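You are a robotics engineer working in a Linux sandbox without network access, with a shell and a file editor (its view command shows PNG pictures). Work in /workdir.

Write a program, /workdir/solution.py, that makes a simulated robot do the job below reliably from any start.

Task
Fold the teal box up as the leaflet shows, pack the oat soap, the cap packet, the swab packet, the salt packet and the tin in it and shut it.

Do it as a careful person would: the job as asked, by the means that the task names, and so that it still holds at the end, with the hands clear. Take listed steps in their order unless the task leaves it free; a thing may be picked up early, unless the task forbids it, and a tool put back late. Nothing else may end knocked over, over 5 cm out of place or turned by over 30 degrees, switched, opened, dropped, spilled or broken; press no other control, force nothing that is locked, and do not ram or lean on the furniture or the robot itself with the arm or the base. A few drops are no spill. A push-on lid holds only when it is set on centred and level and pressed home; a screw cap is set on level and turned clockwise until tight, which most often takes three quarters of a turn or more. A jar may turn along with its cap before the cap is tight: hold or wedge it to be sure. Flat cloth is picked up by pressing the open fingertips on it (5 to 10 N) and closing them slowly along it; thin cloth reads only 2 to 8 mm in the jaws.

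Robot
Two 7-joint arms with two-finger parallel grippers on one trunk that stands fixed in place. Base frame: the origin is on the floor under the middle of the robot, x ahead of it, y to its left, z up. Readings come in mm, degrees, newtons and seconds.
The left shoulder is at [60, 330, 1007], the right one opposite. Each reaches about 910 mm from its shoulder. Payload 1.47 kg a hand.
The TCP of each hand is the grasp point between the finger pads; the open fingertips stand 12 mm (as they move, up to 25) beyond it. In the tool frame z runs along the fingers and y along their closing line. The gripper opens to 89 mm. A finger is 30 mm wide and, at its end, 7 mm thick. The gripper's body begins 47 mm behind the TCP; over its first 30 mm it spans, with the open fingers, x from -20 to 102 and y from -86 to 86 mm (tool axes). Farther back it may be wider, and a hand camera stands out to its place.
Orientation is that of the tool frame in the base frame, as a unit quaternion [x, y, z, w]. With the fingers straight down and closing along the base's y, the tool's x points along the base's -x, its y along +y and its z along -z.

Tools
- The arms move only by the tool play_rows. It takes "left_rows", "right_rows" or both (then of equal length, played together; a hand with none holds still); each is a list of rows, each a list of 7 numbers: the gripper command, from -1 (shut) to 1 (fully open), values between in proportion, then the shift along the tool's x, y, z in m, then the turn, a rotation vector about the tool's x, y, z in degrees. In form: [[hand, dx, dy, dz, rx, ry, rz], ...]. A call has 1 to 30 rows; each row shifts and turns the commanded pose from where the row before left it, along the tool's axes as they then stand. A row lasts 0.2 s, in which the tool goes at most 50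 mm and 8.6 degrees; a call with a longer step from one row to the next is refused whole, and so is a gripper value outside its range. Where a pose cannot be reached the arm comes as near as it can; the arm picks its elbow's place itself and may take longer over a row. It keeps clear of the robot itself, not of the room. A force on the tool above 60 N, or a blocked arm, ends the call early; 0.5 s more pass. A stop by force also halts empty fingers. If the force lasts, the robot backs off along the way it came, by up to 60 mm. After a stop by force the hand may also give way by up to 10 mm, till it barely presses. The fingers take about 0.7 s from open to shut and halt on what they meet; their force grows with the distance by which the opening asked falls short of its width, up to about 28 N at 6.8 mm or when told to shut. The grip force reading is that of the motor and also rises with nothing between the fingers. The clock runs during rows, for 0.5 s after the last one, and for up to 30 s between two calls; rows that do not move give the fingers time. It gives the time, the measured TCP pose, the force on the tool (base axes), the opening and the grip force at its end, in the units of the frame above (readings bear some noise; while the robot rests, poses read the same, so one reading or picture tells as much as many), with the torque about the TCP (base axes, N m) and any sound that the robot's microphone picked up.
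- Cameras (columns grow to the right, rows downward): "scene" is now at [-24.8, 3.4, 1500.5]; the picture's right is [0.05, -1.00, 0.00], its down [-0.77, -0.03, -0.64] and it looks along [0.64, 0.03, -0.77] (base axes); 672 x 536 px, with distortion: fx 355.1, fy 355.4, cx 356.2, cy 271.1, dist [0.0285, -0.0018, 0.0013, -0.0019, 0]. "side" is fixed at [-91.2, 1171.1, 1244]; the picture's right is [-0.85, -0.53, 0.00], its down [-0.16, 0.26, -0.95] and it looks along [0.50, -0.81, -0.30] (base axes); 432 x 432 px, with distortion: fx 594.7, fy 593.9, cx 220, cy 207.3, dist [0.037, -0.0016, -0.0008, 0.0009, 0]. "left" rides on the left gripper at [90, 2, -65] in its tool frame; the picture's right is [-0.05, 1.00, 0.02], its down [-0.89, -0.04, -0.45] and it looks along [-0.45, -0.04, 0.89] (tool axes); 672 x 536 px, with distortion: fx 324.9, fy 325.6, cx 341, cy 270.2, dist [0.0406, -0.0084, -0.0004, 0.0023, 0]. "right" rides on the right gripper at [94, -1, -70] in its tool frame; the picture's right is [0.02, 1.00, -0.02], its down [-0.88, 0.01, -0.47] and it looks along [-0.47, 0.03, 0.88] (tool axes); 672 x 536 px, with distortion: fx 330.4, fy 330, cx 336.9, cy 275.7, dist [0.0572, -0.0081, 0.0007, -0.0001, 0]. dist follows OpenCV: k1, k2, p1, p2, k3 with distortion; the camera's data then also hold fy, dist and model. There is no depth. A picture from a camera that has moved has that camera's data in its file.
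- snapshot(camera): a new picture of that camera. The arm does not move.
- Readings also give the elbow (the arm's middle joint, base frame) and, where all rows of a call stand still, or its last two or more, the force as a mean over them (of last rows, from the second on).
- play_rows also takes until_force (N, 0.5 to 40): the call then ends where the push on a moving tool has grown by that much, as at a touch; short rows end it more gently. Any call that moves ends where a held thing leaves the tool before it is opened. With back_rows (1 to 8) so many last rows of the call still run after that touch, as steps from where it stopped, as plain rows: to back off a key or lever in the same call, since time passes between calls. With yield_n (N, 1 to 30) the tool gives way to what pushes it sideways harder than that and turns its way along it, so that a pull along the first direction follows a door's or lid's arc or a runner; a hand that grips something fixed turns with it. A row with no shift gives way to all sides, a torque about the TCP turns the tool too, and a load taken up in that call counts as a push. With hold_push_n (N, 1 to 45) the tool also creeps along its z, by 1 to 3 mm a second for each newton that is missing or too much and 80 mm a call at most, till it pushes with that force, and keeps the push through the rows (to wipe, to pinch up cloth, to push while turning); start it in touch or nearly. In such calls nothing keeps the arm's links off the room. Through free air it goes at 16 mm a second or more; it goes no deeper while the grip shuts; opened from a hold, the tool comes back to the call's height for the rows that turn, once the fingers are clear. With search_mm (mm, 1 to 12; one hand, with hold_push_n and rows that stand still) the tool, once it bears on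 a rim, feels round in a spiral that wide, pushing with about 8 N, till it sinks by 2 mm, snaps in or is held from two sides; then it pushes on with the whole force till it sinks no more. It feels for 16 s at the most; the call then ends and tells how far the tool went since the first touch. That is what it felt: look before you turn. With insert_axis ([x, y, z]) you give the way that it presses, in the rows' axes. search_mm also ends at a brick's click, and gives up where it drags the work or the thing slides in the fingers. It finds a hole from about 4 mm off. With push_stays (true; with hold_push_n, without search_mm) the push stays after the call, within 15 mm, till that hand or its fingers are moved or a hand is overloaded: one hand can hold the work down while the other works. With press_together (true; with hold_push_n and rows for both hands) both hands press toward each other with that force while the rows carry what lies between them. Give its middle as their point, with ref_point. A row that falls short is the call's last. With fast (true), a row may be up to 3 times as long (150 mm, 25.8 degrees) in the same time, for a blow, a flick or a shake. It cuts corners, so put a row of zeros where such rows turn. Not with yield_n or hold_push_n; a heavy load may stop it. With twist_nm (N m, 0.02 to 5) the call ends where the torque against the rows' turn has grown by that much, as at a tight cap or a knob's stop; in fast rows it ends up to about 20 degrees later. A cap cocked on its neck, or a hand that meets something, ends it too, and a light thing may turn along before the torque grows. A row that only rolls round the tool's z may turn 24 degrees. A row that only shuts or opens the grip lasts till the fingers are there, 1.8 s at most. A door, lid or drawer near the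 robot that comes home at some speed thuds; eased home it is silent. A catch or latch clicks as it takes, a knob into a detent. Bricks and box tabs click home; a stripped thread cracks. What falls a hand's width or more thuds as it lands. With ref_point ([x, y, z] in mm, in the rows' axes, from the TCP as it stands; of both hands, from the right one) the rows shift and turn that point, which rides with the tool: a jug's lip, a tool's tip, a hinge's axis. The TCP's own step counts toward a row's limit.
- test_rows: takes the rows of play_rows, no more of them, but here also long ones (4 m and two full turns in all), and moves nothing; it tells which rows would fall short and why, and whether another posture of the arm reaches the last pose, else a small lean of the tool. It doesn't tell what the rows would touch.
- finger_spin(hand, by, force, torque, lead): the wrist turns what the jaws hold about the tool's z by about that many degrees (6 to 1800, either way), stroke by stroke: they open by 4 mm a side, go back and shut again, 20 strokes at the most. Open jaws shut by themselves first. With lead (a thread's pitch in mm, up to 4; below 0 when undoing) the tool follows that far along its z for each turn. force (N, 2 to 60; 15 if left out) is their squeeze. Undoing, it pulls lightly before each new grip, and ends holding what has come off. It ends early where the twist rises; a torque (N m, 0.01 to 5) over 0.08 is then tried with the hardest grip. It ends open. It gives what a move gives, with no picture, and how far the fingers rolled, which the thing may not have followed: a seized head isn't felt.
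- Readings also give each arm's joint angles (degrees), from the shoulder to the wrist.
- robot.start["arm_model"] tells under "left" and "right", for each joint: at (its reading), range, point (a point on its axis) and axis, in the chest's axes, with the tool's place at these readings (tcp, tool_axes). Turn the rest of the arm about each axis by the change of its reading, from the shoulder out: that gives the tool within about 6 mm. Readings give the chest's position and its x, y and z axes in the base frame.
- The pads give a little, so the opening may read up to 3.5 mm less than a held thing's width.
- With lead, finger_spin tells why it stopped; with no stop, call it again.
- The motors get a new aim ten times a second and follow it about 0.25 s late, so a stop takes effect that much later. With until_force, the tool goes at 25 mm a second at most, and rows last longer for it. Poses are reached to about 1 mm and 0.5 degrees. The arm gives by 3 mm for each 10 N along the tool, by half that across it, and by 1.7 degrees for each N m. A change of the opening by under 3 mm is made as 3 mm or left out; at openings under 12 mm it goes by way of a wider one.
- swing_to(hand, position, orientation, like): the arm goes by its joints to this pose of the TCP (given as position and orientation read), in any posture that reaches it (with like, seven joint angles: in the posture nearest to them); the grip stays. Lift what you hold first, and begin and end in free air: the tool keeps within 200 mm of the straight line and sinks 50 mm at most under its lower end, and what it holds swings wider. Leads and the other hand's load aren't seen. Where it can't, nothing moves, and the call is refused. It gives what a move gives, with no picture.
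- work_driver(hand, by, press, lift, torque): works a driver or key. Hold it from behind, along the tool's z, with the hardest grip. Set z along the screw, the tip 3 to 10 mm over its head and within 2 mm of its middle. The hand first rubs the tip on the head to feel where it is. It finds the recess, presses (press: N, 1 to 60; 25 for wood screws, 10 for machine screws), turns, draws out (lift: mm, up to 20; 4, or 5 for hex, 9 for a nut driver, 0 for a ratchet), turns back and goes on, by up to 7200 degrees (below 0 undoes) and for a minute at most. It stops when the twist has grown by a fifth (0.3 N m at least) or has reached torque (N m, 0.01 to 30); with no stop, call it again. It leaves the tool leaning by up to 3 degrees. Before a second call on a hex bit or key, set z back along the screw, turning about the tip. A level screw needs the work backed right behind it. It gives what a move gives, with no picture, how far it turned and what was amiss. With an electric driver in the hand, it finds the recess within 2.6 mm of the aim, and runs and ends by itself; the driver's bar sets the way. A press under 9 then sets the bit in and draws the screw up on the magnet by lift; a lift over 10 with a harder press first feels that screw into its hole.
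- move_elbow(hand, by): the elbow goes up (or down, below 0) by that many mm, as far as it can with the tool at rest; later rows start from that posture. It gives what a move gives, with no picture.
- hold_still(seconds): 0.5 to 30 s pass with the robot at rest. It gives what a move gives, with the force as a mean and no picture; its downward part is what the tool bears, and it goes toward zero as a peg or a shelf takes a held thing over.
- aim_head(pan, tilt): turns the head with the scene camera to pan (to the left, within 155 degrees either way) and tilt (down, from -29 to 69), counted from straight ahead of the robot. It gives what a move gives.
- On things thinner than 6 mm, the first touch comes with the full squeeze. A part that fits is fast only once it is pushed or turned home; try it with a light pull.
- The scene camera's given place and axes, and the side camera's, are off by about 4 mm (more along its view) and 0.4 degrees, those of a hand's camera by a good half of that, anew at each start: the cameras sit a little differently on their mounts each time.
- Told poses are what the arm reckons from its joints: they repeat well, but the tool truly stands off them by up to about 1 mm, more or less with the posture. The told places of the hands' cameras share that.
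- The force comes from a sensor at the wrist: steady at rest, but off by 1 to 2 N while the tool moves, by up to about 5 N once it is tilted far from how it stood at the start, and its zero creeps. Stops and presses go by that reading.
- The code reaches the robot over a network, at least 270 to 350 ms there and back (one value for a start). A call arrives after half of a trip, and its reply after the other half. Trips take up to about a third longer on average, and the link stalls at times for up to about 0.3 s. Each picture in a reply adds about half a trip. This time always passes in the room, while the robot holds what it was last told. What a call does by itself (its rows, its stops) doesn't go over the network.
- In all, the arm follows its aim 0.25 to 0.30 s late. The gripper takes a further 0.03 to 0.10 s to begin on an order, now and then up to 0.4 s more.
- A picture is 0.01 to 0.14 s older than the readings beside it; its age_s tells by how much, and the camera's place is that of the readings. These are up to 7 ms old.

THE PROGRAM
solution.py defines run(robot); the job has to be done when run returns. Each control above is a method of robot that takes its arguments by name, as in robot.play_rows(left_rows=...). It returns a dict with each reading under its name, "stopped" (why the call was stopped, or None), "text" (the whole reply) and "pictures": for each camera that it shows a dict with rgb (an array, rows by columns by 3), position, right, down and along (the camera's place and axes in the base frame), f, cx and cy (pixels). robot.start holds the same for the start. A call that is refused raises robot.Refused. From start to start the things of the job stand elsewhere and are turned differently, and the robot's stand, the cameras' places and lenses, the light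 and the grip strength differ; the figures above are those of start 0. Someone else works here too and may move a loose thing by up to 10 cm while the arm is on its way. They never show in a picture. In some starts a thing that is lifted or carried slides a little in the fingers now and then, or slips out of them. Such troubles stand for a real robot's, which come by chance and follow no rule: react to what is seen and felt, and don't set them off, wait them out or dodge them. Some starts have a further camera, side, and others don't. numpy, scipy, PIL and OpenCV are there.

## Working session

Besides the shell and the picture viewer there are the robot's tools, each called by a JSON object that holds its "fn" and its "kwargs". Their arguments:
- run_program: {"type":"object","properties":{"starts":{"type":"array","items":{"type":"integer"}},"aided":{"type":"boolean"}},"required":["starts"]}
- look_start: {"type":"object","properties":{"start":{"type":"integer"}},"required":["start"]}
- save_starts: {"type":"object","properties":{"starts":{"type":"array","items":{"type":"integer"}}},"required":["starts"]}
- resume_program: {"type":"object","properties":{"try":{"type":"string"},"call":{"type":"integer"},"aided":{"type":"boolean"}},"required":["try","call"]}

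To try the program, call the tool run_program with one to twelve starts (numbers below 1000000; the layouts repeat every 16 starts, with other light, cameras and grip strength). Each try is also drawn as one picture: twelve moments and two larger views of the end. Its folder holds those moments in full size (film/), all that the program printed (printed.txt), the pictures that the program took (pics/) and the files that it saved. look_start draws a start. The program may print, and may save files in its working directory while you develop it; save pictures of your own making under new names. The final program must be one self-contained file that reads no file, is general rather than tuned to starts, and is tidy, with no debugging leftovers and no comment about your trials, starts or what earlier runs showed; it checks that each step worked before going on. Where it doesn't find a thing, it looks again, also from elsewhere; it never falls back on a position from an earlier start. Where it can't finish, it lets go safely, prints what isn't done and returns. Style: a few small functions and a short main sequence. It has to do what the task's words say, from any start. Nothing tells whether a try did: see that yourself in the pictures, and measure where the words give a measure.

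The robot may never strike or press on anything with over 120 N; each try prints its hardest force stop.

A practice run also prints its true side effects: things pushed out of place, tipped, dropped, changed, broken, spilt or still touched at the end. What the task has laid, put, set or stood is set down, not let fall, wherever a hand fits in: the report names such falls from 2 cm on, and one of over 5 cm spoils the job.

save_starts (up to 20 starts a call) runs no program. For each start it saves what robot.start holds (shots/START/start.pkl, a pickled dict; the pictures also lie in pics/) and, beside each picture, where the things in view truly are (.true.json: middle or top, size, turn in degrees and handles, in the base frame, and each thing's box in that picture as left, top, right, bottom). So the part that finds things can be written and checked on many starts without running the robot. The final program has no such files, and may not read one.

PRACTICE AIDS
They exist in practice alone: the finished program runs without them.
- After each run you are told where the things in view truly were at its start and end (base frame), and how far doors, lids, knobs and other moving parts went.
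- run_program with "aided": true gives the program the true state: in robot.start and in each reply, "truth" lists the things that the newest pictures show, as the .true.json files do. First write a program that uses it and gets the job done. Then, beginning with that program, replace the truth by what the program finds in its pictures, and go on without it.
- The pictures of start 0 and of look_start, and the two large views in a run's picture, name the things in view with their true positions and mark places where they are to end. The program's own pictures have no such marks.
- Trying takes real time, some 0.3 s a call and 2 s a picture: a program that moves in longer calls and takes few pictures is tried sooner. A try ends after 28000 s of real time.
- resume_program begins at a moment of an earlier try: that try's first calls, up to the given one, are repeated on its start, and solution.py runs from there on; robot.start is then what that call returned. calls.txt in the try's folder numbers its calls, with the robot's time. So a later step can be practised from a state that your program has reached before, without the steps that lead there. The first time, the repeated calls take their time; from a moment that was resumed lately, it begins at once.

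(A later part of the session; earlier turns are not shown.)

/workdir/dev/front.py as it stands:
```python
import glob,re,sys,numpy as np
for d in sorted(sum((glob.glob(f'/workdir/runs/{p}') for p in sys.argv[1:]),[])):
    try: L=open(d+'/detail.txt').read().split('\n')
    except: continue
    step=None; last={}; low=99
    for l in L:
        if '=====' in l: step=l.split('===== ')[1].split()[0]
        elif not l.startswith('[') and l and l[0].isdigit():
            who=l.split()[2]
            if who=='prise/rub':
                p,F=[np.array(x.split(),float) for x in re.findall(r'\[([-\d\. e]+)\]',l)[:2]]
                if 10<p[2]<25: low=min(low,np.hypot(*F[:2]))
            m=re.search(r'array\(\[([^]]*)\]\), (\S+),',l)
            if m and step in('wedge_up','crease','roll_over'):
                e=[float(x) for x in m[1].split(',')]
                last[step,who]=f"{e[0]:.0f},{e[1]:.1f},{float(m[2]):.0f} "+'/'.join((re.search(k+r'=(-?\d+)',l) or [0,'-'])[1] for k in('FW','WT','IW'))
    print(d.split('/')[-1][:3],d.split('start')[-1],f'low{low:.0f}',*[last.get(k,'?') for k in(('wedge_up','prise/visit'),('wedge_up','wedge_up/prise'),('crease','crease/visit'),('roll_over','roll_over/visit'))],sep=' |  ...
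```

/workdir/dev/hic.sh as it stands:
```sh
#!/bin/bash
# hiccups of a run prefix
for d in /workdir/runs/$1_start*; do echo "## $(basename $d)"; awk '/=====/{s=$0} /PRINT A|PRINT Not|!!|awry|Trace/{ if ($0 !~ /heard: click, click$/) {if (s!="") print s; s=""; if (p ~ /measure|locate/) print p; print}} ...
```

{"fn": "run_program", "kwargs": {"starts": [445,446,447,448,449,450,451,454], "aided": true}}

```text
start 445: the program ran to its end; ended at 1553 s after 768 calls; force stops 0; side effects: none; picture: runs/119_start445/film.png
truly, at the start (base frame, mm): teal box middle [440.0, 8.0, 739.0], turned 14.0 degrees; oat soap middle [486.0, -340.0, 748.0], turned -137.0 degrees; teal box inside top [440.0, 9.0, 740.0], turned 14.0 degrees; cap packet middle [366.0, -318.0, 747.0], turned -11.0 degrees; swab packet middle [604.0, -259.0, 746.0], turned 96.0 degrees; salt packet middle [518.0, 385.0, 748.0], turned -41.0 degrees; tin middle [381.0, 299.0, 750.0], turned 75.0 degrees; teal box back wall middle [412.0, 119.0, 739.0], turned to -0.0 degrees (shut 90.0, open 0.0); teal box right back ear middle [519.0, 145.0, 739.0], turned to 0.0 degrees (shut 90.0, open 0.0); teal box inner wall middle [484.0, -159.0, 739.0], turned to -0.0 degrees (shut 90.0, open 0.0); teal box right side middle [548.0, 36.0, 739.0], turned to -0.0 degrees (shut 90.0, open 0.0); teal box lid middle [384.0, 226.0, 739.0], turned to -0.0 degrees (shut 90.0, open 0.0); teal box wall top middle [476.0, -131.0, 739.0], turned to -0.0 degrees (shut 90.0, open 0.0); teal box left back ear middle [305.0, 90.0, 739.0], turned to 0.0 degrees (shut 90.0, open 0.0); teal box right lid wing middle [482.0, 255.0, 739.0], turned to 0.0 degrees (shut 90.0, open 0.0); teal box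 front wall middle [469.0, -103.0, 739.0], turned to -0.0 degrees (shut 90.0, open 0.0)
truly, at the end (base frame, mm): teal box middle [391.0, -124.0, 739.0], turned -2.0 degrees; oat soap middle [341.0, -147.0, 750.0], turned -92.0 degrees; teal box inside top [391.0, -123.0, 740.0], turned -2.0 degrees; cap packet middle [359.0, -77.0, 749.0], turned -92.0 degrees; swab packet middle [433.0, -153.0, 748.0], turned 88.0 degrees; salt packet middle [389.0, -152.0, 750.0], turned -91.0 degrees; tin middle [429.0, -79.0, 750.0], turned -119.0 degrees
truly, parts that move: teal box back wall turns from 90 (shut) to 0 (open) degrees: -0 at the start, -0.3 to 90.5 on the way, 87.8 at the end; teal box right back ear turns from 90 (shut) to 0 (open) degrees: 0 at the start, -27.7 to 158.5 on the way, 89.6 at the end; teal box inner wall turns from 90 (shut) to 0 (open) degrees: -0 at the start, -0 to 104.3 on the way, 91 at the end; teal box right side turns from 90 (shut) to 0 (open) degrees: -0 at the start, -0 to 150.3 on the way, 89.4 at the end; teal box lid turns from 90 (shut) to 0 (open) degrees: -0 at the start, -1.4 to 93.1 on the way, 93.1 at the end; teal box wall top turns from 90 (shut) to 0 (open) degrees: -0 at the start, -0.2 to 98.9 on the way, 88.2 at the end; teal box left back ear turns from 90 (shut) to 0 (open) degrees: 0 at the start, -39.7 to 153.9 on the way, 89.5 at the end; teal box right lid wing turns from 90 (shut) to 0 (open) degrees: 0 at the start, 0 to 161.2 on the way, 94 at the end
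A step went wrong: the cap packet has moved.
The box is folded, packed and shut.

start 446: the program ran to its end; ended at 1692 s after 801 calls; force stops 0; side effects: none; picture: runs/119_start446/film.png
truly, at the start (base frame, mm): teal box middle [544.0, -126.0, 739.0], turned 3.0 degrees; oat soap middle [416.0, -421.0, 748.0], turned 135.0 degrees; teal box inside top [544.0, -125.0, 740.0], turned 3.0 degrees; cap packet middle [542.0, -418.0, 747.0], turned 0.0 degrees; swab packet middle [804.0, 201.0, 748.0], turned -177.0 degrees; salt packet middle [411.0, 268.0, 748.0], turned 91.0 degrees; tin middle [647.0, -289.0, 749.0], turned -101.0 degrees; teal box left lid wing middle [432.0, 97.0, 739.0], turned to 0.0 degrees (shut 90.0, open 0.0); teal box lid middle [534.0, 98.0, 739.0], turned to 0.0 degrees (shut 90.0, open 0.0); teal box left front ear middle [439.0, -245.0, 739.0], turned to -0.0 degrees (shut 90.0, open 0.0); teal box left back ear middle [429.0, -18.0, 739.0], turned to 0.0 degrees (shut 90.0, open 0.0); teal box lid flap middle [529.0, 204.0, 739.0], turned to 0.0 degrees (shut 90.0, open 0.0); teal box back wall middle [539.0, -12.0, 739.0], turned to -0.0 degrees (shut 90.0, open 0.0); teal box wall top middle [551.0, -270.0, 739.0], turned to 0.0 degrees (shut 90.0, open 0.0); teal box inner wall middle [552.0, -299.0, 739.0], turned to 0.0 degrees (shut 90.0, open 0.0); teal box front wall middle [549.0, -240.0, 739.0], turned to -0.0 degrees (shut 90.0, open 0.0)
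truly, at the end (base frame, mm): teal box middle [404.0, -118.0, 739.0], turned -5.0 degrees; oat soap middle [354.0, -138.0, 750.0], turned -96.0 degrees; teal box inside top [404.0, -117.0, 740.0], turned -5.0 degrees; cap packet middle [374.0, -67.0, 749.0], turned -6.0 degrees; swab packet middle [443.0, -148.0, 750.0], turned 85.0 degrees; salt packet middle [401.0, -144.0, 750.0], turned 85.0 degrees; tin middle [444.0, -72.0, 750.0], turned -104.0 degrees
truly, parts that move: teal box left lid wing turns from 90 (shut) to 0 (open) degrees: 0 at the start, 0 to 161.3 on the way, 94.5 at the end; teal box lid turns from 90 (shut) to 0 (open) degrees: 0 at the start, -1.5 to 92.7 on the way, 92.7 at the end; teal box left front ear turns from 90 (shut) to 0 (open) degrees: -0 at the start, -45.2 to 158.7 on the way, 89.6 at the end; teal box left back ear turns from 90 (shut) to 0 (open) degrees: 0 at the start, -45.2 to 161.9 on the way, 92.5 at the end; teal box lid flap turns from 90 (shut) to 0 (open) degrees: 0 at the start, 0 to 104.9 on the way, 87.4 at the end; teal box back wall turns from 90 (shut) to 0 (open) degrees: -0 at the start, -0.1 to 90.5 on the way, 88.4 at the end; teal box wall top turns from 90 (shut) to 0 (open) degrees: 0 at the start, -0.3 to 100.3 on the way, 87.5 at the end; teal box inner wall turns from 90 (shut) to 0 (open) degrees: 0 at the start, 0 to 102.6 on the way, 91.8 at the end
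A step went wrong: the near side sprang back too far.
The box is folded, packed and shut.

start 447: the program ran to its end; ended at 1575 s after 718 calls; force stops 0; side effects: none; picture: runs/119_start447/film.png
truly, at the start (base frame, mm): teal box middle [593.0, -50.0, 739.0], turned 29.0 degrees; oat soap middle [484.0, 389.0, 747.0], turned 43.0 degrees; teal box inside top [592.0, -49.0, 740.0], turned 29.0 degrees; cap packet middle [708.0, -395.0, 747.0], turned -154.0 degrees; swab packet middle [813.0, 369.0, 747.0], turned 36.0 degrees; salt packet middle [781.0, -259.0, 747.0], turned -27.0 degrees; tin middle [514.0, -382.0, 748.0], turned 158.0 degrees; teal box right lid wing middle [571.0, 199.0, 739.0], turned to 0.0 degrees (shut 90.0, open 0.0); teal box lid middle [484.0, 147.0, 739.0], turned to 0.0 degrees (shut 90.0, open 0.0); teal box lid flap middle [433.0, 240.0, 739.0], turned to 0.0 degrees (shut 90.0, open 0.0); teal box right back ear middle [635.0, 103.0, 739.0], turned to 0.0 degrees (shut 90.0, open 0.0); teal box back wall middle [538.0, 50.0, 739.0], turned to -0.0 degrees (shut 90.0, open 0.0); teal box left lid wing middle [394.0, 101.0, 739.0], turned to 0.0 degrees (shut 90.0, open 0.0); teal box left back ear middle [441.0, -4.0, 739.0], turned to 0.0 degrees (shut 90.0, open 0.0); teal box left front ear middle [551.0, -203.0, 739.0], turned to -0.0 degrees (shut 90.0, open 0.0); teal box left side middle [496.0, -103.0, 739.0], turned to -0.0 degrees (shut 90.0, open 0.0)
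truly, at the end (base frame, mm): teal box middle [465.0, -123.0, 739.0], turned -7.0 degrees; oat soap middle [413.0, -141.0, 749.0], turned -97.0 degrees; teal box inside top [465.0, -122.0, 740.0], turned -7.0 degrees; cap packet middle [435.0, -74.0, 749.0], turned 83.0 degrees; swab packet middle [502.0, -152.0, 749.0], turned -97.0 degrees; salt packet middle [462.0, -151.0, 749.0], turned -97.0 degrees; tin middle [506.0, -81.0, 750.0], turned 130.0 degrees
truly, parts that move: teal box right lid wing turns from 90 (shut) to 0 (open) degrees: 0 at the start, 0 to 161.6 on the way, 94.6 at the end; teal box lid turns from 90 (shut) to 0 (open) degrees: 0 at the start, -1.5 to 93.8 on the way, 93.8 at the end; teal box lid flap turns from 90 (shut) to 0 (open) degrees: 0 at the start, 0 to 101.3 on the way, 86.1 at the end; teal box right back ear turns from 90 (shut) to 0 (open) degrees: 0 at the start, -35.8 to 167.3 on the way, 89.6 at the end; teal box back wall turns from 90 (shut) to 0 (open) degrees: -0 at the start, -0.3 to 90.6 on the way, 87.9 at the end; teal box left lid wing turns from 90 (shut) to 0 (open) degrees: 0 at the start, 0 to 162.2 on the way, 95.1 at the end; teal box left back ear turns from 90 (shut) to 0 (open) degrees: 0 at the start, -38 to 153.8 on the way, 89.5 at the end; teal box left front ear turns from 90 (shut) to 0 (open) degrees: -0 at the start, -38 to 157.6 on the way, 89.6 at the end
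The box is folded, packed and shut.

start 448: the program ran to its end; ended at 1547 s after 764 calls; force stops 0; side effects: none; picture: runs/119_start448/film.png
truly, at the start (base frame, mm): teal box middle [584.0, 24.0, 744.0], turned 27.0 degrees; oat soap middle [700.0, 462.0, 752.0], turned 68.0 degrees; teal box inside top [583.0, 25.0, 745.0], turned 27.0 degrees; cap packet middle [617.0, -381.0, 752.0], turned -132.0 degrees; swab packet middle [457.0, 432.0, 752.0], turned 65.0 degrees; salt packet middle [766.0, -243.0, 753.0], turned 56.0 degrees; tin middle [596.0, -233.0, 752.0], turned 86.0 degrees; teal box left lid wing middle [389.0, 181.0, 744.0], turned to 0.0 degrees (shut 90.0, open 0.0); teal box lid middle [481.0, 224.0, 744.0], turned to 0.0 degrees (shut 90.0, open 0.0); teal box left back ear middle [434.0, 75.0, 744.0], turned to 0.0 degrees (shut 90.0, open 0.0); teal box back wall middle [531.0, 126.0, 744.0], turned to -0.0 degrees (shut 90.0, open 0.0); teal box lid flap middle [432.0, 319.0, 744.0], turned to 0.0 degrees (shut 90.0, open 0.0); teal box right lid wing middle [569.0, 274.0, 744.0], turned to 0.0 degrees (shut 90.0, open 0.0); teal box left front ear middle [538.0, -127.0, 744.0], turned to -0.0 degrees (shut 90.0, open 0.0); teal box right back ear middle [630.0, 176.0, 744.0], turned to 0.0 degrees (shut 90.0, open 0.0); teal box left side middle [485.0, -26.0, 744.0], turned to -0.0 degrees (shut 90.0, open 0.0)
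truly, at the end (base frame, mm): teal box middle [442.0, -122.0, 744.0], turned -3.0 degrees; oat soap middle [392.0, -144.0, 754.0], turned 87.0 degrees; teal box inside top [442.0, -121.0, 745.0], turned -3.0 degrees; cap packet middle [412.0, -74.0, 754.0], turned 176.0 degrees; swab packet middle [481.0, -153.0, 754.0], turned -93.0 degrees; salt packet middle [440.0, -150.0, 755.0], turned 88.0 degrees; tin middle [481.0, -76.0, 754.0], turned 67.0 degrees
truly, parts that move: teal box left lid wing turns from 90 (shut) to 0 (open) degrees: 0 at the start, 0 to 162.8 on the way, 95.4 at the end; teal box lid turns from 90 (shut) to 0 (open) degrees: 0 at the start, -1.5 to 93.1 on the way, 93.1 at the end; teal box left back ear turns from 90 (shut) to 0 (open) degrees: 0 at the start, -50.5 to 156.3 on the way, 90.1 at the end; teal box back wall turns from 90 (shut) to 0 (open) degrees: -0 at the start, -0.1 to 90.5 on the way, 88.8 at the end; teal box lid flap turns from 90 (shut) to 0 (open) degrees: 0 at the start, 0 to 102 on the way, 87 at the end; teal box right lid wing turns from 90 (shut) to 0 (open) degrees: 0 at the start, 0 to 162.3 on the way, 94.8 at the end; teal box left front ear turns from 90 (shut) to 0 (open) degrees: -0 at the start, -50.6 to 161.6 on the way, 89.6 at the end; teal box right back ear turns from 90 (shut) to 0 (open) degrees: 0 at the start, -27.9 to 155.8 on the way, 89.5 at the end
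A step went wrong: the jaws missed the cap packet.
The box is folded, packed and shut.

start 449: the program ran to its end; ended at 1402 s after 674 calls; force stops 0; side effects: none; picture: runs/119_start449/film.png
truly, at the start (base frame, mm): teal box middle [609.0, -215.0, 746.0], turned -15.0 degrees; oat soap middle [825.0, 206.0, 755.0], turned 73.0 degrees; teal box inside top [609.0, -213.0, 747.0], turned -15.0 degrees; cap packet middle [539.0, -588.0, 754.0], turned -31.0 degrees; swab packet middle [454.0, -450.0, 754.0], turned 98.0 degrees; salt packet middle [597.0, 237.0, 755.0], turned -133.0 degrees; tin middle [754.0, -457.0, 755.0], turned -32.0 degrees; teal box inner wall middle [565.0, -382.0, 746.0], turned to -0.0 degrees (shut 90.0, open 0.0); teal box wall top middle [572.0, -353.0, 746.0], turned to -0.0 degrees (shut 90.0, open 0.0); teal box left lid wing middle [569.0, 32.0, 746.0], turned to 0.0 degrees (shut 90.0, open 0.0); teal box left front ear middle [473.0, -297.0, 746.0], turned to -0.0 degrees (shut 90.0, open 0.0); teal box front wall middle [580.0, -325.0, 746.0], turned to -0.0 degrees (shut 90.0, open 0.0); teal box left back ear middle [531.0, -77.0, 746.0], turned to 0.0 degrees (shut 90.0, open 0.0); teal box lid middle [666.0, 3.0, 746.0], turned to 0.0 degrees (shut 90.0, open 0.0); teal box right front ear middle [687.0, -353.0, 746.0], turned to -0.0 degrees (shut 90.0, open 0.0); teal box left side middle [502.0, -186.0, 746.0], turned to -0.0 degrees (shut 90.0, open 0.0)
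truly, at the end (base frame, mm): teal box middle [513.0, -120.0, 746.0], turned -6.0 degrees; oat soap middle [463.0, -139.0, 757.0], turned 84.0 degrees; teal box inside top [513.0, -119.0, 747.0], turned -6.0 degrees; cap packet middle [485.0, -71.0, 756.0], turned -96.0 degrees; swab packet middle [550.0, -153.0, 756.0], turned 84.0 degrees; salt packet middle [512.0, -147.0, 757.0], turned -96.0 degrees; tin middle [552.0, -79.0, 757.0], turned -113.0 degrees
truly, parts that move: teal box inner wall turns from 90 (shut) to 0 (open) degrees: -0 at the start, -0 to 103.3 on the way, 91.5 at the end; teal box wall top turns from 90 (shut) to 0 (open) degrees: -0 at the start, -0.1 to 98.6 on the way, 87.8 at the end; teal box left lid wing turns from 90 (shut) to 0 (open) degrees: 0 at the start, 0 to 162.1 on the way, 94.9 at the end; teal box left front ear turns from 90 (shut) to 0 (open) degrees: -0 at the start, -42 to 156.9 on the way, 89.6 at the end; teal box front wall turns from 90 (shut) to 0 (open) degrees: -0 at the start, -0 to 90.7 on the way, 89.5 at the end; teal box left back ear turns from 90 (shut) to 0 (open) degrees: 0 at the start, -42 to 157.1 on the way, 89.5 at the end; teal box lid turns from 90 (shut) to 0 (open) degrees: 0 at the start, -1.4 to 94.2 on the way, 94.2 at the end; teal box right front ear turns from 90 (shut) to 0 (open) degrees: -0 at the start, -27.7 to 158.7 on the way, 89.6 at the end
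The box is folded, packed and shut.

start 450: the program ran to its end; ended at 1671 s after 770 calls; force stops 0; side effects: none; picture: runs/119_start450/film.png
truly, at the start (base frame, mm): teal box middle [537.0, -25.0, 740.0], turned 31.0 degrees; oat soap middle [438.0, 391.0, 748.0], turned 14.0 degrees; teal box inside top [536.0, -24.0, 741.0], turned 31.0 degrees; cap packet middle [702.0, -275.0, 748.0], turned 3.0 degrees; swab packet middle [844.0, -213.0, 748.0], turned 38.0 degrees; salt packet middle [504.0, -289.0, 748.0], turned 47.0 degrees; tin middle [569.0, 358.0, 748.0], turned -33.0 degrees; teal box left front ear middle [500.0, -179.0, 740.0], turned to -0.0 degrees (shut 90.0, open 0.0); teal box left side middle [441.0, -81.0, 740.0], turned to 0.0 degrees (shut 90.0, open 0.0); teal box lid middle [422.0, 169.0, 740.0], turned to -0.0 degrees (shut 90.0, open 0.0); teal box back wall middle [479.0, 73.0, 740.0], turned to -0.0 degrees (shut 90.0, open 0.0); teal box right lid wing middle [508.0, 223.0, 740.0], turned to 0.0 degrees (shut 90.0, open 0.0); teal box left lid wing middle [333.0, 120.0, 740.0], turned to 0.0 degrees (shut 90.0, open 0.0); teal box right back ear middle [574.0, 129.0, 740.0], turned to 0.0 degrees (shut 90.0, open 0.0); teal box left back ear middle [384.0, 17.0, 740.0], turned to 0.0 degrees (shut 90.0, open 0.0); teal box lid flap middle [368.0, 260.0, 740.0], turned to 0.0 degrees (shut 90.0, open 0.0)
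truly, at the end (base frame, mm): teal box middle [504.0, -124.0, 740.0], turned 3.0 degrees; oat soap middle [457.0, -153.0, 750.0], turned -87.0 degrees; teal box inside top [504.0, -123.0, 741.0], turned 3.0 degrees; cap packet middle [468.0, -79.0, 750.0], turned -86.0 degrees; swab packet middle [548.0, -146.0, 750.0], turned -86.0 degrees; salt packet middle [507.0, -151.0, 750.0], turned 93.0 degrees; tin middle [537.0, -76.0, 750.0], turned -131.0 degrees
truly, parts that move: teal box left front ear turns from 90 (shut) to 0 (open) degrees: -0 at the start, -51.6 to 160.2 on the way, 89.6 at the end; teal box left side turns from 90 (shut) to 0 (open) degrees: 0 at the start, 0 to 155.6 on the way, 91.2 at the end; teal box lid turns from 90 (shut) to 0 (open) degrees: -0 at the start, -1.4 to 93.1 on the way, 93.1 at the end; teal box back wall turns from 90 (shut) to 0 (open) degrees: -0 at the start, -0.1 to 90.6 on the way, 88.1 at the end; teal box right lid wing turns from 90 (shut) to 0 (open) degrees: 0 at the start, 0 to 163.5 on the way, 95.9 at the end; teal box left lid wing turns from 90 (shut) to 0 (open) degrees: 0 at the start, 0 to 159.8 on the way, 93.6 at the end; teal box right back ear turns from 90 (shut) to 0 (open) degrees: 0 at the start, -33.3 to 165.9 on the way, 93.5 at the end; teal box left back ear turns from 90 (shut) to 0 (open) degrees: 0 at the start, -51.5 to 164.5 on the way, 94.6 at the end
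A step went wrong: stopped in row 8 (right hand): the held thing left the tool; the commanded pose is now the measured one.
The box is folded, packed and shut.

start 451: the program ran to its end; ended at 1569 s after 783 calls; force stops 0; side effects: none; picture: runs/119_start451/film.png
truly, at the start (base frame, mm): teal box middle [446.0, -73.0, 750.0], turned -21.0 degrees; oat soap middle [381.0, -348.0, 759.0], turned 174.0 degrees; teal box inside top [447.0, -72.0, 751.0], turned -21.0 degrees; cap packet middle [494.0, 341.0, 758.0], turned -98.0 degrees; swab packet middle [567.0, -319.0, 759.0], turned 68.0 degrees; salt packet middle [652.0, 328.0, 759.0], turned -27.0 degrees; tin middle [627.0, -388.0, 758.0], turned -40.0 degrees; teal box left lid wing middle [433.0, 176.0, 750.0], turned to 0.0 degrees (shut 90.0, open 0.0); teal box lid middle [527.0, 137.0, 750.0], turned to 0.0 degrees (shut 90.0, open 0.0); teal box left back ear middle [384.0, 72.0, 750.0], turned to 0.0 degrees (shut 90.0, open 0.0); teal box back wall middle [487.0, 33.0, 750.0], turned to -0.0 degrees (shut 90.0, open 0.0); teal box lid flap middle [565.0, 236.0, 750.0], turned to 0.0 degrees (shut 90.0, open 0.0); teal box right lid wing middle [623.0, 104.0, 750.0], turned to 0.0 degrees (shut 90.0, open 0.0); teal box left side middle [343.0, -34.0, 750.0], turned to -0.0 degrees (shut 90.0, open 0.0); teal box right back ear middle [590.0, -7.0, 750.0], turned to 0.0 degrees (shut 90.0, open 0.0); teal box right front ear middle [509.0, -219.0, 750.0], turned to -0.0 degrees (shut 90.0, open 0.0)
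truly, at the end (base frame, mm): teal box middle [391.0, -125.0, 750.0], turned 2.0 degrees; oat soap middle [343.0, -152.0, 761.0], turned -88.0 degrees; teal box inside top [391.0, -124.0, 751.0], turned 2.0 degrees; cap packet middle [355.0, -78.0, 760.0], turned 92.0 degrees; swab packet middle [434.0, -147.0, 761.0], turned 92.0 degrees; salt packet middle [390.0, -149.0, 761.0], turned -87.0 degrees; tin middle [424.0, -75.0, 760.0], turned -52.0 degrees; teal box wall top middle [395.0, -210.0, 805.0], turned to 87.6 degrees (shut 90.0, open 0.0)
truly, parts that move: teal box left lid wing turns from 90 (shut) to 0 (open) degrees: 0 at the start, 0 to 164.3 on the way, 96 at the end; teal box lid turns from 90 (shut) to 0 (open) degrees: 0 at the start, -1.5 to 93.8 on the way, 93.8 at the end; teal box left back ear turns from 90 (shut) to 0 (open) degrees: 0 at the start, -45.3 to 169.3 on the way, 92.8 at the end; teal box back wall turns from 90 (shut) to 0 (open) degrees: -0 at the start, -0 to 90.7 on the way, 88.1 at the end; teal box lid flap turns from 90 (shut) to 0 (open) degrees: 0 at the start, 0 to 104.6 on the way, 86.1 at the end; teal box right lid wing turns from 90 (shut) to 0 (open) degrees: 0 at the start, 0 to 163.8 on the way, 95.7 at the end; teal box left side turns from 90 (shut) to 0 (open) degrees: -0 at the start, -0 to 154.1 on the way, 90.3 at the end; teal box right back ear turns from 90 (shut) to 0 (open) degrees: 0 at the start, -37 to 164.1 on the way, 92.3 at the end
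A step went wrong: stopped in row 1 (right hand): the held thing left the tool; the commanded pose is now the measured one.
A step went wrong: stopped in row 3 (right hand): the held thing left the tool; the commanded pose is now the measured one.
The box is folded, packed and shut.

start 454: the program ran to its end; ended at 1913 s after 907 calls; force stops 0; side effects: none; picture: runs/119_start454/film.png
truly, at the start (base frame, mm): teal box middle [436.0, 95.0, 739.0], turned 148.0 degrees; oat soap middle [443.0, 344.0, 748.0], turned 109.0 degrees; teal box inside top [435.0, 94.0, 740.0], turned 148.0 degrees; cap packet middle [556.0, 359.0, 747.0], turned -136.0 degrees; swab packet middle [576.0, -490.0, 747.0], turned 170.0 degrees; salt packet middle [702.0, -255.0, 748.0], turned 19.0 degrees; tin middle [408.0, -312.0, 748.0], turned 176.0 degrees; teal box left lid wing middle [402.0, -153.0, 739.0], turned to 0.0 degrees (shut 90.0, open 0.0); teal box left back ear middle [470.0, -59.0, 739.0], turned to 0.0 degrees (shut 90.0, open 0.0); teal box right front ear middle [402.0, 250.0, 739.0], turned to -0.0 degrees (shut 90.0, open 0.0); teal box front wall middle [496.0, 192.0, 739.0], turned to -0.0 degrees (shut 90.0, open 0.0); teal box lid middle [318.0, -96.0, 739.0], turned to -0.0 degrees (shut 90.0, open 0.0); teal box right side middle [342.0, 153.0, 739.0], turned to -0.0 degrees (shut 90.0, open 0.0); teal box wall top middle [511.0, 217.0, 739.0], turned to -0.0 degrees (shut 90.0, open 0.0); teal box inner wall middle [527.0, 242.0, 739.0], turned to -0.0 degrees (shut 90.0, open 0.0); teal box lid flap middle [262.0, -186.0, 739.0], turned to 0.0 degrees (shut 90.0, open 0.0)
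truly, at the end (base frame, mm): teal box middle [403.0, 123.0, 739.0], turned 178.0 degrees; oat soap middle [354.0, 149.0, 750.0], turned 89.0 degrees; teal box inside top [403.0, 122.0, 740.0], turned 178.0 degrees; cap packet middle [367.0, 77.0, 749.0], turned -92.0 degrees; swab packet middle [445.0, 149.0, 749.0], turned -92.0 degrees; salt packet middle [402.0, 152.0, 750.0], turned 88.0 degrees; tin middle [437.0, 73.0, 750.0], turned -142.0 degrees
truly, parts that move: teal box left lid wing turns from 90 (shut) to 0 (open) degrees: 0 at the start, 0 to 160.1 on the way, 93.3 at the end; teal box left back ear turns from 90 (shut) to 0 (open) degrees: 0 at the start, -32.6 to 165.2 on the way, 92 at the end; teal box right front ear turns from 90 (shut) to 0 (open) degrees: -0 at the start, -53.7 to 157.6 on the way, 89.6 at the end; teal box front wall turns from 90 (shut) to 0 (open) degrees: -0 at the start, -0 to 90.8 on the way, 89.5 at the end; teal box lid turns from 90 (shut) to 0 (open) degrees: -0 at the start, -1.5 to 92.6 on the way, 92.6 at the end; teal box right side turns from 90 (shut) to 0 (open) degrees: -0 at the start, -0 to 156.1 on the way, 91.2 at the end; teal box wall top turns from 90 (shut) to 0 (open) degrees: -0 at the start, -0.1 to 96.9 on the way, 88.7 at the end; teal box inner wall turns from 90 (shut) to 0 (open) degrees: -0 at the start, -0 to 105.8 on the way, 90.6 at the end
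A step went wrong: stopped in row 21 (right hand): the held thing left the tool; the commanded pose is now the measured one.
The box is folded, packed and shut.
```

```bash
cd /workdir; dev/hic.sh 119 200; python3 dev/front.py '119_*'; n=$(grep -n "===== fold_up near side" runs/119_start446/detail.txt | cut -d: -f1); tail -n +$n runs/119_start446/detail.txt | head -48 | sed -e 's/q\[[^]]*\]//; s/array//g' | cut -c1-150
```

```text
## 119_start445
[45] ===== clear_away cap packet
[54] PRINT the cap packet has moved. |  ['clear_away', 'move_thing', 'move_thing', 'pick_up']
## 119_start446
[117] ===== fold_up near side
[160] measure near side -1.5 | 
[160] PRINT the near side sprang back too far. |  ['fold_up', 'check']
[629] ===== pack swab packet
[635] grasp awry 33 15 room 30 [ 0.   0.  18.1] 55
## 119_start447
[41] ===== clear_away salt packet
[47] grasp awry 54 10 room 30 [ 0.   0.  15.5] 76
[551] ===== pack swab packet
[557] grasp awry 74 45 room 30 [ 0.   0.  11.1] 89
## 119_start448
[538] ===== pack cap packet
[551] PRINT the jaws missed the cap packet. | fS=89 fFE=90 fBE=89 FW=90 WT=88 IW=91 nS=91 nFE=90 ['pack', 'move_thing', 'move_thing', 'pick_up']
[626] ===== pack salt packet
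[630] grasp awry 54 5 room 30 [ 0.   0.  15.5] 76
## 119_start449
[460] ===== pack oat soap
[466] grasp awry 63 20 room 30 [ 0.   0.  13.9] 85
## 119_start450
[570] ===== pack swab packet
[574] grasp awry 36 25 room 30 [ 0.   0.  17.9] 58
[595]   !! ['move_thing', 'carry'] stopped in row 8 (right hand): the held thing left the tool
[595]   !! ['move_thing', 'carry'] stopped in row 8 (right hand): the held thing left the tool
[598] PRINT stopped in row 8 (right hand): the held thing left the tool. | fS=89 fFE=90 fBE=95 FW=90 WT=88 IW=92 nS=91 nFE=90 nBE=95 ['pack', 'move_thing', 'move_thing', 'carry', 'follow', 'follow']
## 119_start451
[514] ===== pack oat soap
[526]   !! ['move_thing', 'carry'] stopped in row 1 (right hand): the held thing left the tool
[526]   !! ['move_thing', 'carry'] stopped in row 1 (right hand): the held thing left the tool
[529] PRINT stopped in row 1 (right hand): the held thing left the tool. | fS=90 fFE=90 fBE=94 FW=90 WT=88 IW=92 FL=48 nS=90 nFE=90 nBE=97 ['pack', 'move_thing', 'move_thing', 'carry', 'follow', 'foll
[560]   !! ['move_thing', 'carry'] stopped in row 3 (right hand): the held thing left the tool
[560]   !! ['move_thing', 'carry'] stopped in row 3 (right hand): the held thing left the tool
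[563] PRINT stopped in row 3 (right hand): the held thing left the tool. | fS=90 fFE=90 fBE=94 FW=90 WT=88 IW=92 FL=48 nS=90 nFE=90 nBE=97 ['pack', 'move_thing', 'move_thing', 'carry', 'follow', 'foll
## 119_start454
[601] ===== pack tin
[613]   !! ['move_thing', 'carry'] stopped in row 21 (right hand): the held thing left the tool
[613]   !! ['move_thing', 'carry'] stopped in row 21 (right hand): the held thing left the tool
[616] PRINT stopped in row 21 (right hand): the held thing left the tool. | fS=89 fBE=94 BW=29 fW=93 FL=50 nBE=98 nW=95 ['pack', 'move_thing', 'move_thing', 'carry', 'follow', 'follow']
119 | 445 | low9 | -1,0.9,0 -/-/- | 0,1.9,-1 -/-/25 | -0,0.7,-0 43/-/30 | -0,-0.3,-0 90/86/93
119 | 446 | low0 | -1,-0.3,-0 -/-/- | -0,0.8,-0 -/-/22 | 2,-0.4,0 48/-/23 | 2,-0.4,0 90/87/92
119 | 447 | low9 | 0,1.7,-0 -/-/- | -0,4.6,-0 -/-/24 | 2,2.0,0 41/3/33 | 2,0.0,0 90/81/98
119 | 448 | low8 | -0,0.7,0 -/-/- | 1,3.8,-1 -/-/24 | 2,0.3,0 44/-/28 | 1,-0.8,0 90/88/91
119 | 449 | low9 | -0,1.3,-0 -/-/- | -0,2.3,-0 -/-/26 | 0,1.1,-0 43/-/30 | 0,1.1,-0 90/88/92
119 | 450 | low10 | 0,-0.1,-0 -/-/- | 0,0.9,-0 -/-/25 | -0,0.1,-0 46/-/28 | -0,0.1,-0 90/87/92
119 | 451 | low9 | 1,1.1,-0 -/-/- | 2,4.1,1 -/-/24 | 1,0.1,-0 45/-/28 | 1,0.1,1 90/88/92
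119 | 454 | low10 | 0,1.0,0 -/-/- | 0,1.0,0 -/-/25 | 0,0.4,0 45/-/28 | 0,0.4,0 90/83/96
[117 t258] ===== fold_up near side
118 t261 stand_by/settle R [ -0.1 -254.1 240.6] F[-0.2 0. 0.1] g88   (([-0. , -0.5, -0.5]), 0.3, 0)
120 t268 pin/visit L [52.4 41.4 87.9] F[0. 0. 0.3] g0   (([-0. , -0.5, -0.5]), 0.3, 0)
121 t271 visit/feel_to L [52.9 41. 16.3] F[ 0.2 -0. 0.4] g0   (([-0. , -0.5, -0.5]), 0.3, 0)
122 t274 press/bear L [49.3 43. 7.3] F[ 1.5 -1.6 15.9] g0   (([-0. , -0.5, -0.5]), 0.3, 0)
123 t275 press/bear L [49.2 43.1 7.2] F[-1. -0.5 29.7] g0   (([-0. , -0.5, -0.5]), 0.3, 0)
[125 t275] locate 0.0 480 [ 1.5 -0.6] -0.2 err [-1.6  0.1 -0.5] 0.5 0
126 t280 prise/visit R [-160.4 48.6 80.8] F[-0.3 0. 0.5] g0   (([-1.6,  0.1, -0.5]), 0.5, 0)
127 t284 visit/feel_to R [-160.5 47.8 3.7] F[-0.1 -0.4 0.4] g0   (([-1.6,  0.1, -0.5]), 0.5, 0)
128 t286 prise/catch_edge R [-160.1 48. -0.8] F[-1.7 -1. 5.6] g0   (([-1.6,  0.1, -0.5]), 0.5, 0)
129 t287 catch_edge/bear R [-155.5 47. 0.2] F[-0. -0.1 -0.2] g0   (([-1.6,  0.1, -0.5]), 0.5, 0)
130 t288 catch_edge/bear R [-154.8 45.9 -0.5] F[-7.7 0.2 2.6] g0   (([-1.6,  0.1, -0.5]), 0.5, 0)
131 t290 prise/rub R [-154.1 46.1 3.9] F[-9.3 -0.4 -0.1] g0  nS=5 (([-1.6,  0.1, -0.5]), 0.5, 0)
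132 t292 prise/rub R [-145.7 45.6 16.2] F[ 0.1 -0.3 0. ] g0   (([-0.6,  0.1, -0.5]), 0.5, 0)
133 t295 fold_up/prise R [-160. 48.3 3.9] F[-0.2 -0.3 0.3] g0   (([-0.6,  0.1, -0.5]), 0.5, 0)
134 t296 prise/catch_edge R [-160.4 48.5 -0.5] F[-0.1 -0.2 0.2] g0   (([-0.6,  0.1, -0.5]), 0.5, 0)
135 t297 prise/catch_edge R [-160.1 48.7 -0.6] F[-1.5 0.2 5.6] g0   (([-0.6,  0.1, -0.5]), 0.5, 0)
136 t299 catch_edge/bear R [-155.2 47.6 -0.7] F[-0.2 -0.2 2.3] g0   (([-0.6,  0.1, -0.5]), 0.5, 0)
137 t300 catch_edge/bear R [-154.3 48. -0.7] F[-5.7 1. 5.3] g0   (([-0.6,  0.1, -0.5]), 0.5, 0)
138 t301 catch_edge/bear R [-154.1 48. -0.6] F[-8.4 0.3 5.6] g0   (([-0.6,  0.1, -0.5]), 0.5, 0)
139 t302 catch_edge/bear R [-154. 48.1 -0.5] F[-9.6 0.5 3.5] g0   (([-0.6,  0.1, -0.5]), 0.5, 0)
140 t304 prise/rub R [-153.7 48.2 3.9] F[-10.8 1.2 -0.1] g0  nS=4 (([-0.5,  1.1, -0.5]), 0.5, 0)
141 t306 prise/rub R [-151.3 48.2 13.8] F[-11. -0.2 0.3] g0  nS=15 (([-0.5,  1.1, -0.5]), 0.5, 0)
142 t308 fold_up/prise R [-159.3 48.2 3.3] F[-0.3 0. -0.1] g0   (([-0.5,  1.1, -0.5]), 0.5, 0)
143 t310 prise/catch_edge R [-158.8 48.3 -0.7] F[0.2 0.1 1.4] g0   (([-0.5,  1.1, -0.5]), 0.5, 0)
144 t311 prise/catch_edge R [-158.9 48.5 -0.8] F[-0.1 -1.4 6. ] g0   (([-0.5,  1.1, -0.5]), 0.5, 0)
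145 t312 catch_edge/bear R [-153.7 47.7 -0.8] F[-0.8 0.2 2.2] g0   (([-0.5,  1.1, -0.5]), 0.5, 0)
146 t313 catch_edge/bear R [-153.4 46.8 -0.8] F[-8.2 0.1 7.1] g0   (([-0.5,  1.1, -0.5]), 0.5, 0)
147 t314 catch_edge/bear R [-153.4 46.8 -0.7] F[-7.9 0.9 2.9] g0   (([-0.5,  1.1, -0.5]), 0.5, 0)
148 t316 prise/rub R [-152.9 47.1 4. ] F[-8.5 0.6 -0.1] g0  nS=5 (([ 0.5,  1.1, -0.5]), 0.5, 0)
149 t318 prise/bear R [-152.8 47.2 4. ] F[-9.9 0.4 0.1] g0  nS=5 (([ 0.5,  1.1, -0.5]), 0.5, 0)
150 t322 prise/rub R [-118.1 47.5 47.2] F[-0.4 -0.2 0.2] g0   (([ 0.5,  1.1, -0.5]), 0.5, 0)
151 t325 fold_up/prise R [-158.1 49. 3.8] F[-0.2 -0.1 0.1] g0   (([ 0.5,  1.1, -0.5]), 0.5, 0)
[153 t325] locate 0.03 198 [-1.2  0.8] -0.5 err [ 1.7  0.3 -0.5] 1.0 0
154 t333 fold_up/push_over R [-61.8 -21.5 17.3] F[-0.1 -0.4 0. ] g0   (([ 1.7,  0.3, -0.5]), 1.0, 0)
155 t338 fold_up/push_over R [-61.8 -21.5 17.3] F[-0.1 -0.2 -0.3] g0   (([ 1.7,  0.3, -0.5]), 1.0, 0)
156 t340 fold_up/push_over R [-118.3 -21.5 36. ] F[-0.1 -0.3 0. ] g0   (([ 1.7,  0.3, -0.5]), 1.0, 0)
157 t343 lift/rise R [-118. -21. 109.4] F[-0. -0.3 0.3] g0   (([ 1.7,  0.3, -0.5]), 1.0, 0)
159 t345 lift/rise R [-118.7 -21.4 170.2] F[-0. -0.1 0. ] g0   (([ 1.7,  0.3, -0.5]), 1.0, 0)
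[160 t345] measure near side -1.5 | 
[160 t345] PRINT A step went wrong: the near side sprang back too far. |  ['fold_up', 'check']
161 t348 withdraw/rise R [-117.6 -20.8 260.6] F[-0.2 0.1 0.1] g0   (([ 1.7,  0.3, -0.5]), 1.0, 0)
162 t350 park/settle R [-230.3 -428.7 310.2] F[-0.1 0.2 -0.1] g0   (([ 1.7,  0.3, -0.5]), 1.0, 0)
164 t353 withdraw/withdraw L [50.5 43.8 7.5] F[0.8 0.8 5.8] g0   (([ 1.7,  0.3, -0.5]), 1.0, 0)
165 t355 withdraw/withdraw L [50.5 43.7 8.6] F[ 1. -0.1 2.7] g16   (([ 1.7,  0.3, -0.5]), 1.0, 0)
166 t358 withdraw/rise L [ 47.9 45.1 254.3] F[ 0.6 0.1 -0.2] g16   (([ 1.7,  0.3, -0.5]), 1.0, 0)
167 t362 park/settle L [-190.7 690.6 311.2] F[0.1 0.4 0.6] g16   (([ 1.7,  0.3, -0.5]), 1.0, 0)
170 t366 stand_by/settle R [ 0.7 -138.9 238.9] F[-0.2 0. -0.1] g0   (([ 1.9,  0.1, -0.5]), 1.0, 0)
```

```bash
cd /workdir && grep -n "def prise" -A70 src/5_fold.py
```

```text
63:def prise(box, arm, name, aside, corner):
64-    """Rub a flat panel up by its edge: first a little, which gives a better hold, then far."""
65-    def along(a):
66-        return box.frame.axes @ slope(out, a)
67-
68-    def rub(*angles):
69-        pivot = arm.give(arm.force()) - length * along(angles[0])
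70-        pushes = {a: np.interp(a, (25, 66), (push, 7)) * along(a) - along(a + 90) for a in angles}
71-        arm.follow(*[arm.moved(pivot + length * along(a) - arm.give(pushes[a])) for a in angles], dwell=.6)
72-
73-    def beside(a, clear=14):
74-        return box.pose(hinge + (length + clear) * slope(out, a), side_on(out, corner), corner)
75-
76-    _, hinge, out, length, _ = PANELS[name]
77-    hinge, push, stages = hinge + (0, aside, 0), 10.5, [17, 66]
78-    box.visit(arm, beside(3, 9))
79-    while stages:
80-        catch_edge(arm, along(0))
81-        hinge = hinge + ((arm.where(corner) - box.frame.world(hinge)) @ along(0) - length) * slope(out, 0)
82-        rub(0, 3, 5)
83-        for _ in range(5):
84-            if 1.5 < (lack := push - arm.force() @ along(0)) < 8:    # on a slippery table the card gives way
85-                arm.bear(arm.force() + lack * along(0), .4)
86-        rub(5, *steps(9, stages[0], 7))
87-        slipped = len(stages) > 1 and arm.force() @ along(17) < 3
88-        arm.follow(*map(beside, steps(stages[0], 8, 25)), beside(3, 5))
89-        if not slipped:
90-            push, stages = 10.5, stages[1:]
91-        elif (push := push + 1.7) > 16:
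92-            raise Trouble(f'the {name} slips off the fingers')
93-    box.angles[name] = 30
94-    box.locate(15, np.inf)
95-
96-
97-def push_over(box, arm, hinge, out, length, corner, angle, dwell):
98-    """Fold a half raised panel on from outside, far enough to make up for its springing back."""
99-    def pose(a, clear=0):
100-        reach = length * slope(out, a) - 14 * UP if a <= 90 else (length - 14) * slope(out, a) + 1.5 * UP
101-        return box.pose(hinge + reach + clear * slope(out, 0), side_on(out, corner), corner)
102-
103-    arm.follow(pose(22, 16), *map(pose, steps(22, angle, 8)), dwell=dwell)
104-    arm.follow(*map(pose, steps(angle, .43 * angle, 12)))
105-
106-
107-# Where the card is pinned, where along the crease it is prised and pushed, how far, and where it is to rest.
108-FOLDS = {
109-    'near side': ((52, 55), 50, -20, 158, 90),
110-    'far side': ((-52, 55), 50, -20, 158, 90),
111-    'far wing': ((-55, 236), 242, 279, 166, 97),
112-    'near wing': ((50, 236), 242, 279, 166, 97),
113-    'flap': ((0, 228), 0, 0, 94, 50),
114-}
115-
116-
117-def fold_up(box, name):
118-    part, ((across, pinned), prised, pushed, angle, rest) = PANELS[name], FOLDS[name]
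119-    corner, dwell = (HEEL, 1) if name == 'flap' else (TOE, 4.5)
120-    end = -1 if 'side' in name else 1
121-    if end < 0 and (box.frame.axes @ part.hinge)[1] * box.rear.side > 35:    # it faces the rear arm
122-        end, pinned, prised, pushed = 1, -pinned, -prised, -pushed
123-    worker, helper = (box.rear, box.front)[::end]
124-    hinge = part.hinge + (0, pushed, 0)
125-    box.stand_by(worker, {0: -125 * end, 90: 90, 180: 0}[part.out])
126-    box.pin(helper, across, pinned)
127-    if box.angles[name] < 22:
128-        prise(box, worker, name, prised, corner)
129-    else:
130-        box.visit(worker, box.pose(hinge + 68 * slope(part.out, 0) + 8 * UP, side_on(part.out, corner), corner))
131-    push_over(box, worker, hinge, part.out, part.length, corner, angle + box.overfold[name], dwell)
132-    box.angles.update({ear: -20 for ear in PANELS if PANELS[ear].parent == name})    # the floor bends them back
133-    box.check(worker, name, rest)
```

```bash
cd /workdir && sed -n 35,96p src/5_fold.py && ls runs 2>/dev/null | tail -3; ls; cat build.sh
```

```text
def look_over(box, _):
    """See that the box has not strayed from the station, if it has a side to be dragged by."""
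    side = max(SIDES, key=box.angles.get)
    if box.angles[side] > 70 and box.angles['lid'] < 12:
        draw_near(box, side, 18)
    else:
        box.overlook()


def side_on(out, corner):
    """The turn that offers a panel the narrow side of the fingers above this corner."""
    return tool(out if corner is HEEL else out + 180, 3, out + 180)


def catch_edge(arm, outward):
    """Slide the fingers along the table until they push against the card's edge."""
    arm.follow(arm.moved(-5 * UP, pace=3))
    for _ in range(2):
        if arm.force()[2] < 2.5:
            arm.follow(arm.moved(-arm.give(4 * UP) - .5 * UP, pace=3))
    down = 4.5 if arm.force()[2] >= 2.5 else 0    # no table lies under an overhanging edge
    for _ in range(8):
        arm.bear(9.5 * outward + down * UP)
        if arm.force() @ outward - arm.force()[2] > 7.5 - down:
            return
    raise Trouble('the fingers did not catch the edge of the card')


def prise(box, arm, name, aside, corner):
    """Rub a flat panel up by its edge: first a little, which gives a better hold, then far."""
    def along(a):
        return box.frame.axes @ slope(out, a)

    def rub(*angles):
        pivot = arm.give(arm.force()) - length * along(angles[0])
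        pushes = {a: np.interp(a, (25, 66), (push, 7)) * along(a) - along(a + 90) for a in angles}
        arm.follow(*[arm.moved(pivot + length * along(a) - arm.give(pushes[a])) for a in angles], dwell=.6)

    def beside(a, clear=14):
        return box.pose(hinge + (length + clear) * slope(out, a), side_on(out, corner), corner)

    _, hinge, out, length, _ = PANELS[name]
    hinge, push, stages = hinge + (0, aside, 0), 10.5, [17, 66]
    box.visit(arm, beside(3, 9))
    while stages:
        catch_edge(arm, along(0))
        hinge = hinge + ((arm.where(corner) - box.frame.world(hinge)) @ along(0) - length) * slope(out, 0)
        rub(0, 3, 5)
        for _ in range(5):
            if 1.5 < (lack := push - arm.force() @ along(0)) < 8:    # on a slippery table the card gives way
                arm.bear(arm.force() + lack * along(0), .4)
        rub(5, *steps(9, stages[0], 7))
        slipped = len(stages) > 1 and arm.force() @ along(17) < 3
        arm.follow(*map(beside, steps(stages[0], 8, 25)), beside(3, 5))
        if not slipped:
            push, stages = 10.5, stages[1:]
        elif (push := push + 1.7) > 16:
            raise Trouble(f'the {name} slips off the fingers')
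    box.angles[name] = 30
    box.locate(15, np.inf)


119_start450
119_start451
119_start454
__pycache__
build.sh
data
dev
pics
runs
shots
solution.py
src
start0
tmp
#!/bin/bash
# build.sh [dev]
cd /workdir; cat src/*.py ${1:+dev/shim.py} > solution.py; python3 -m py_compile solution.py && wc -l solution.py
```

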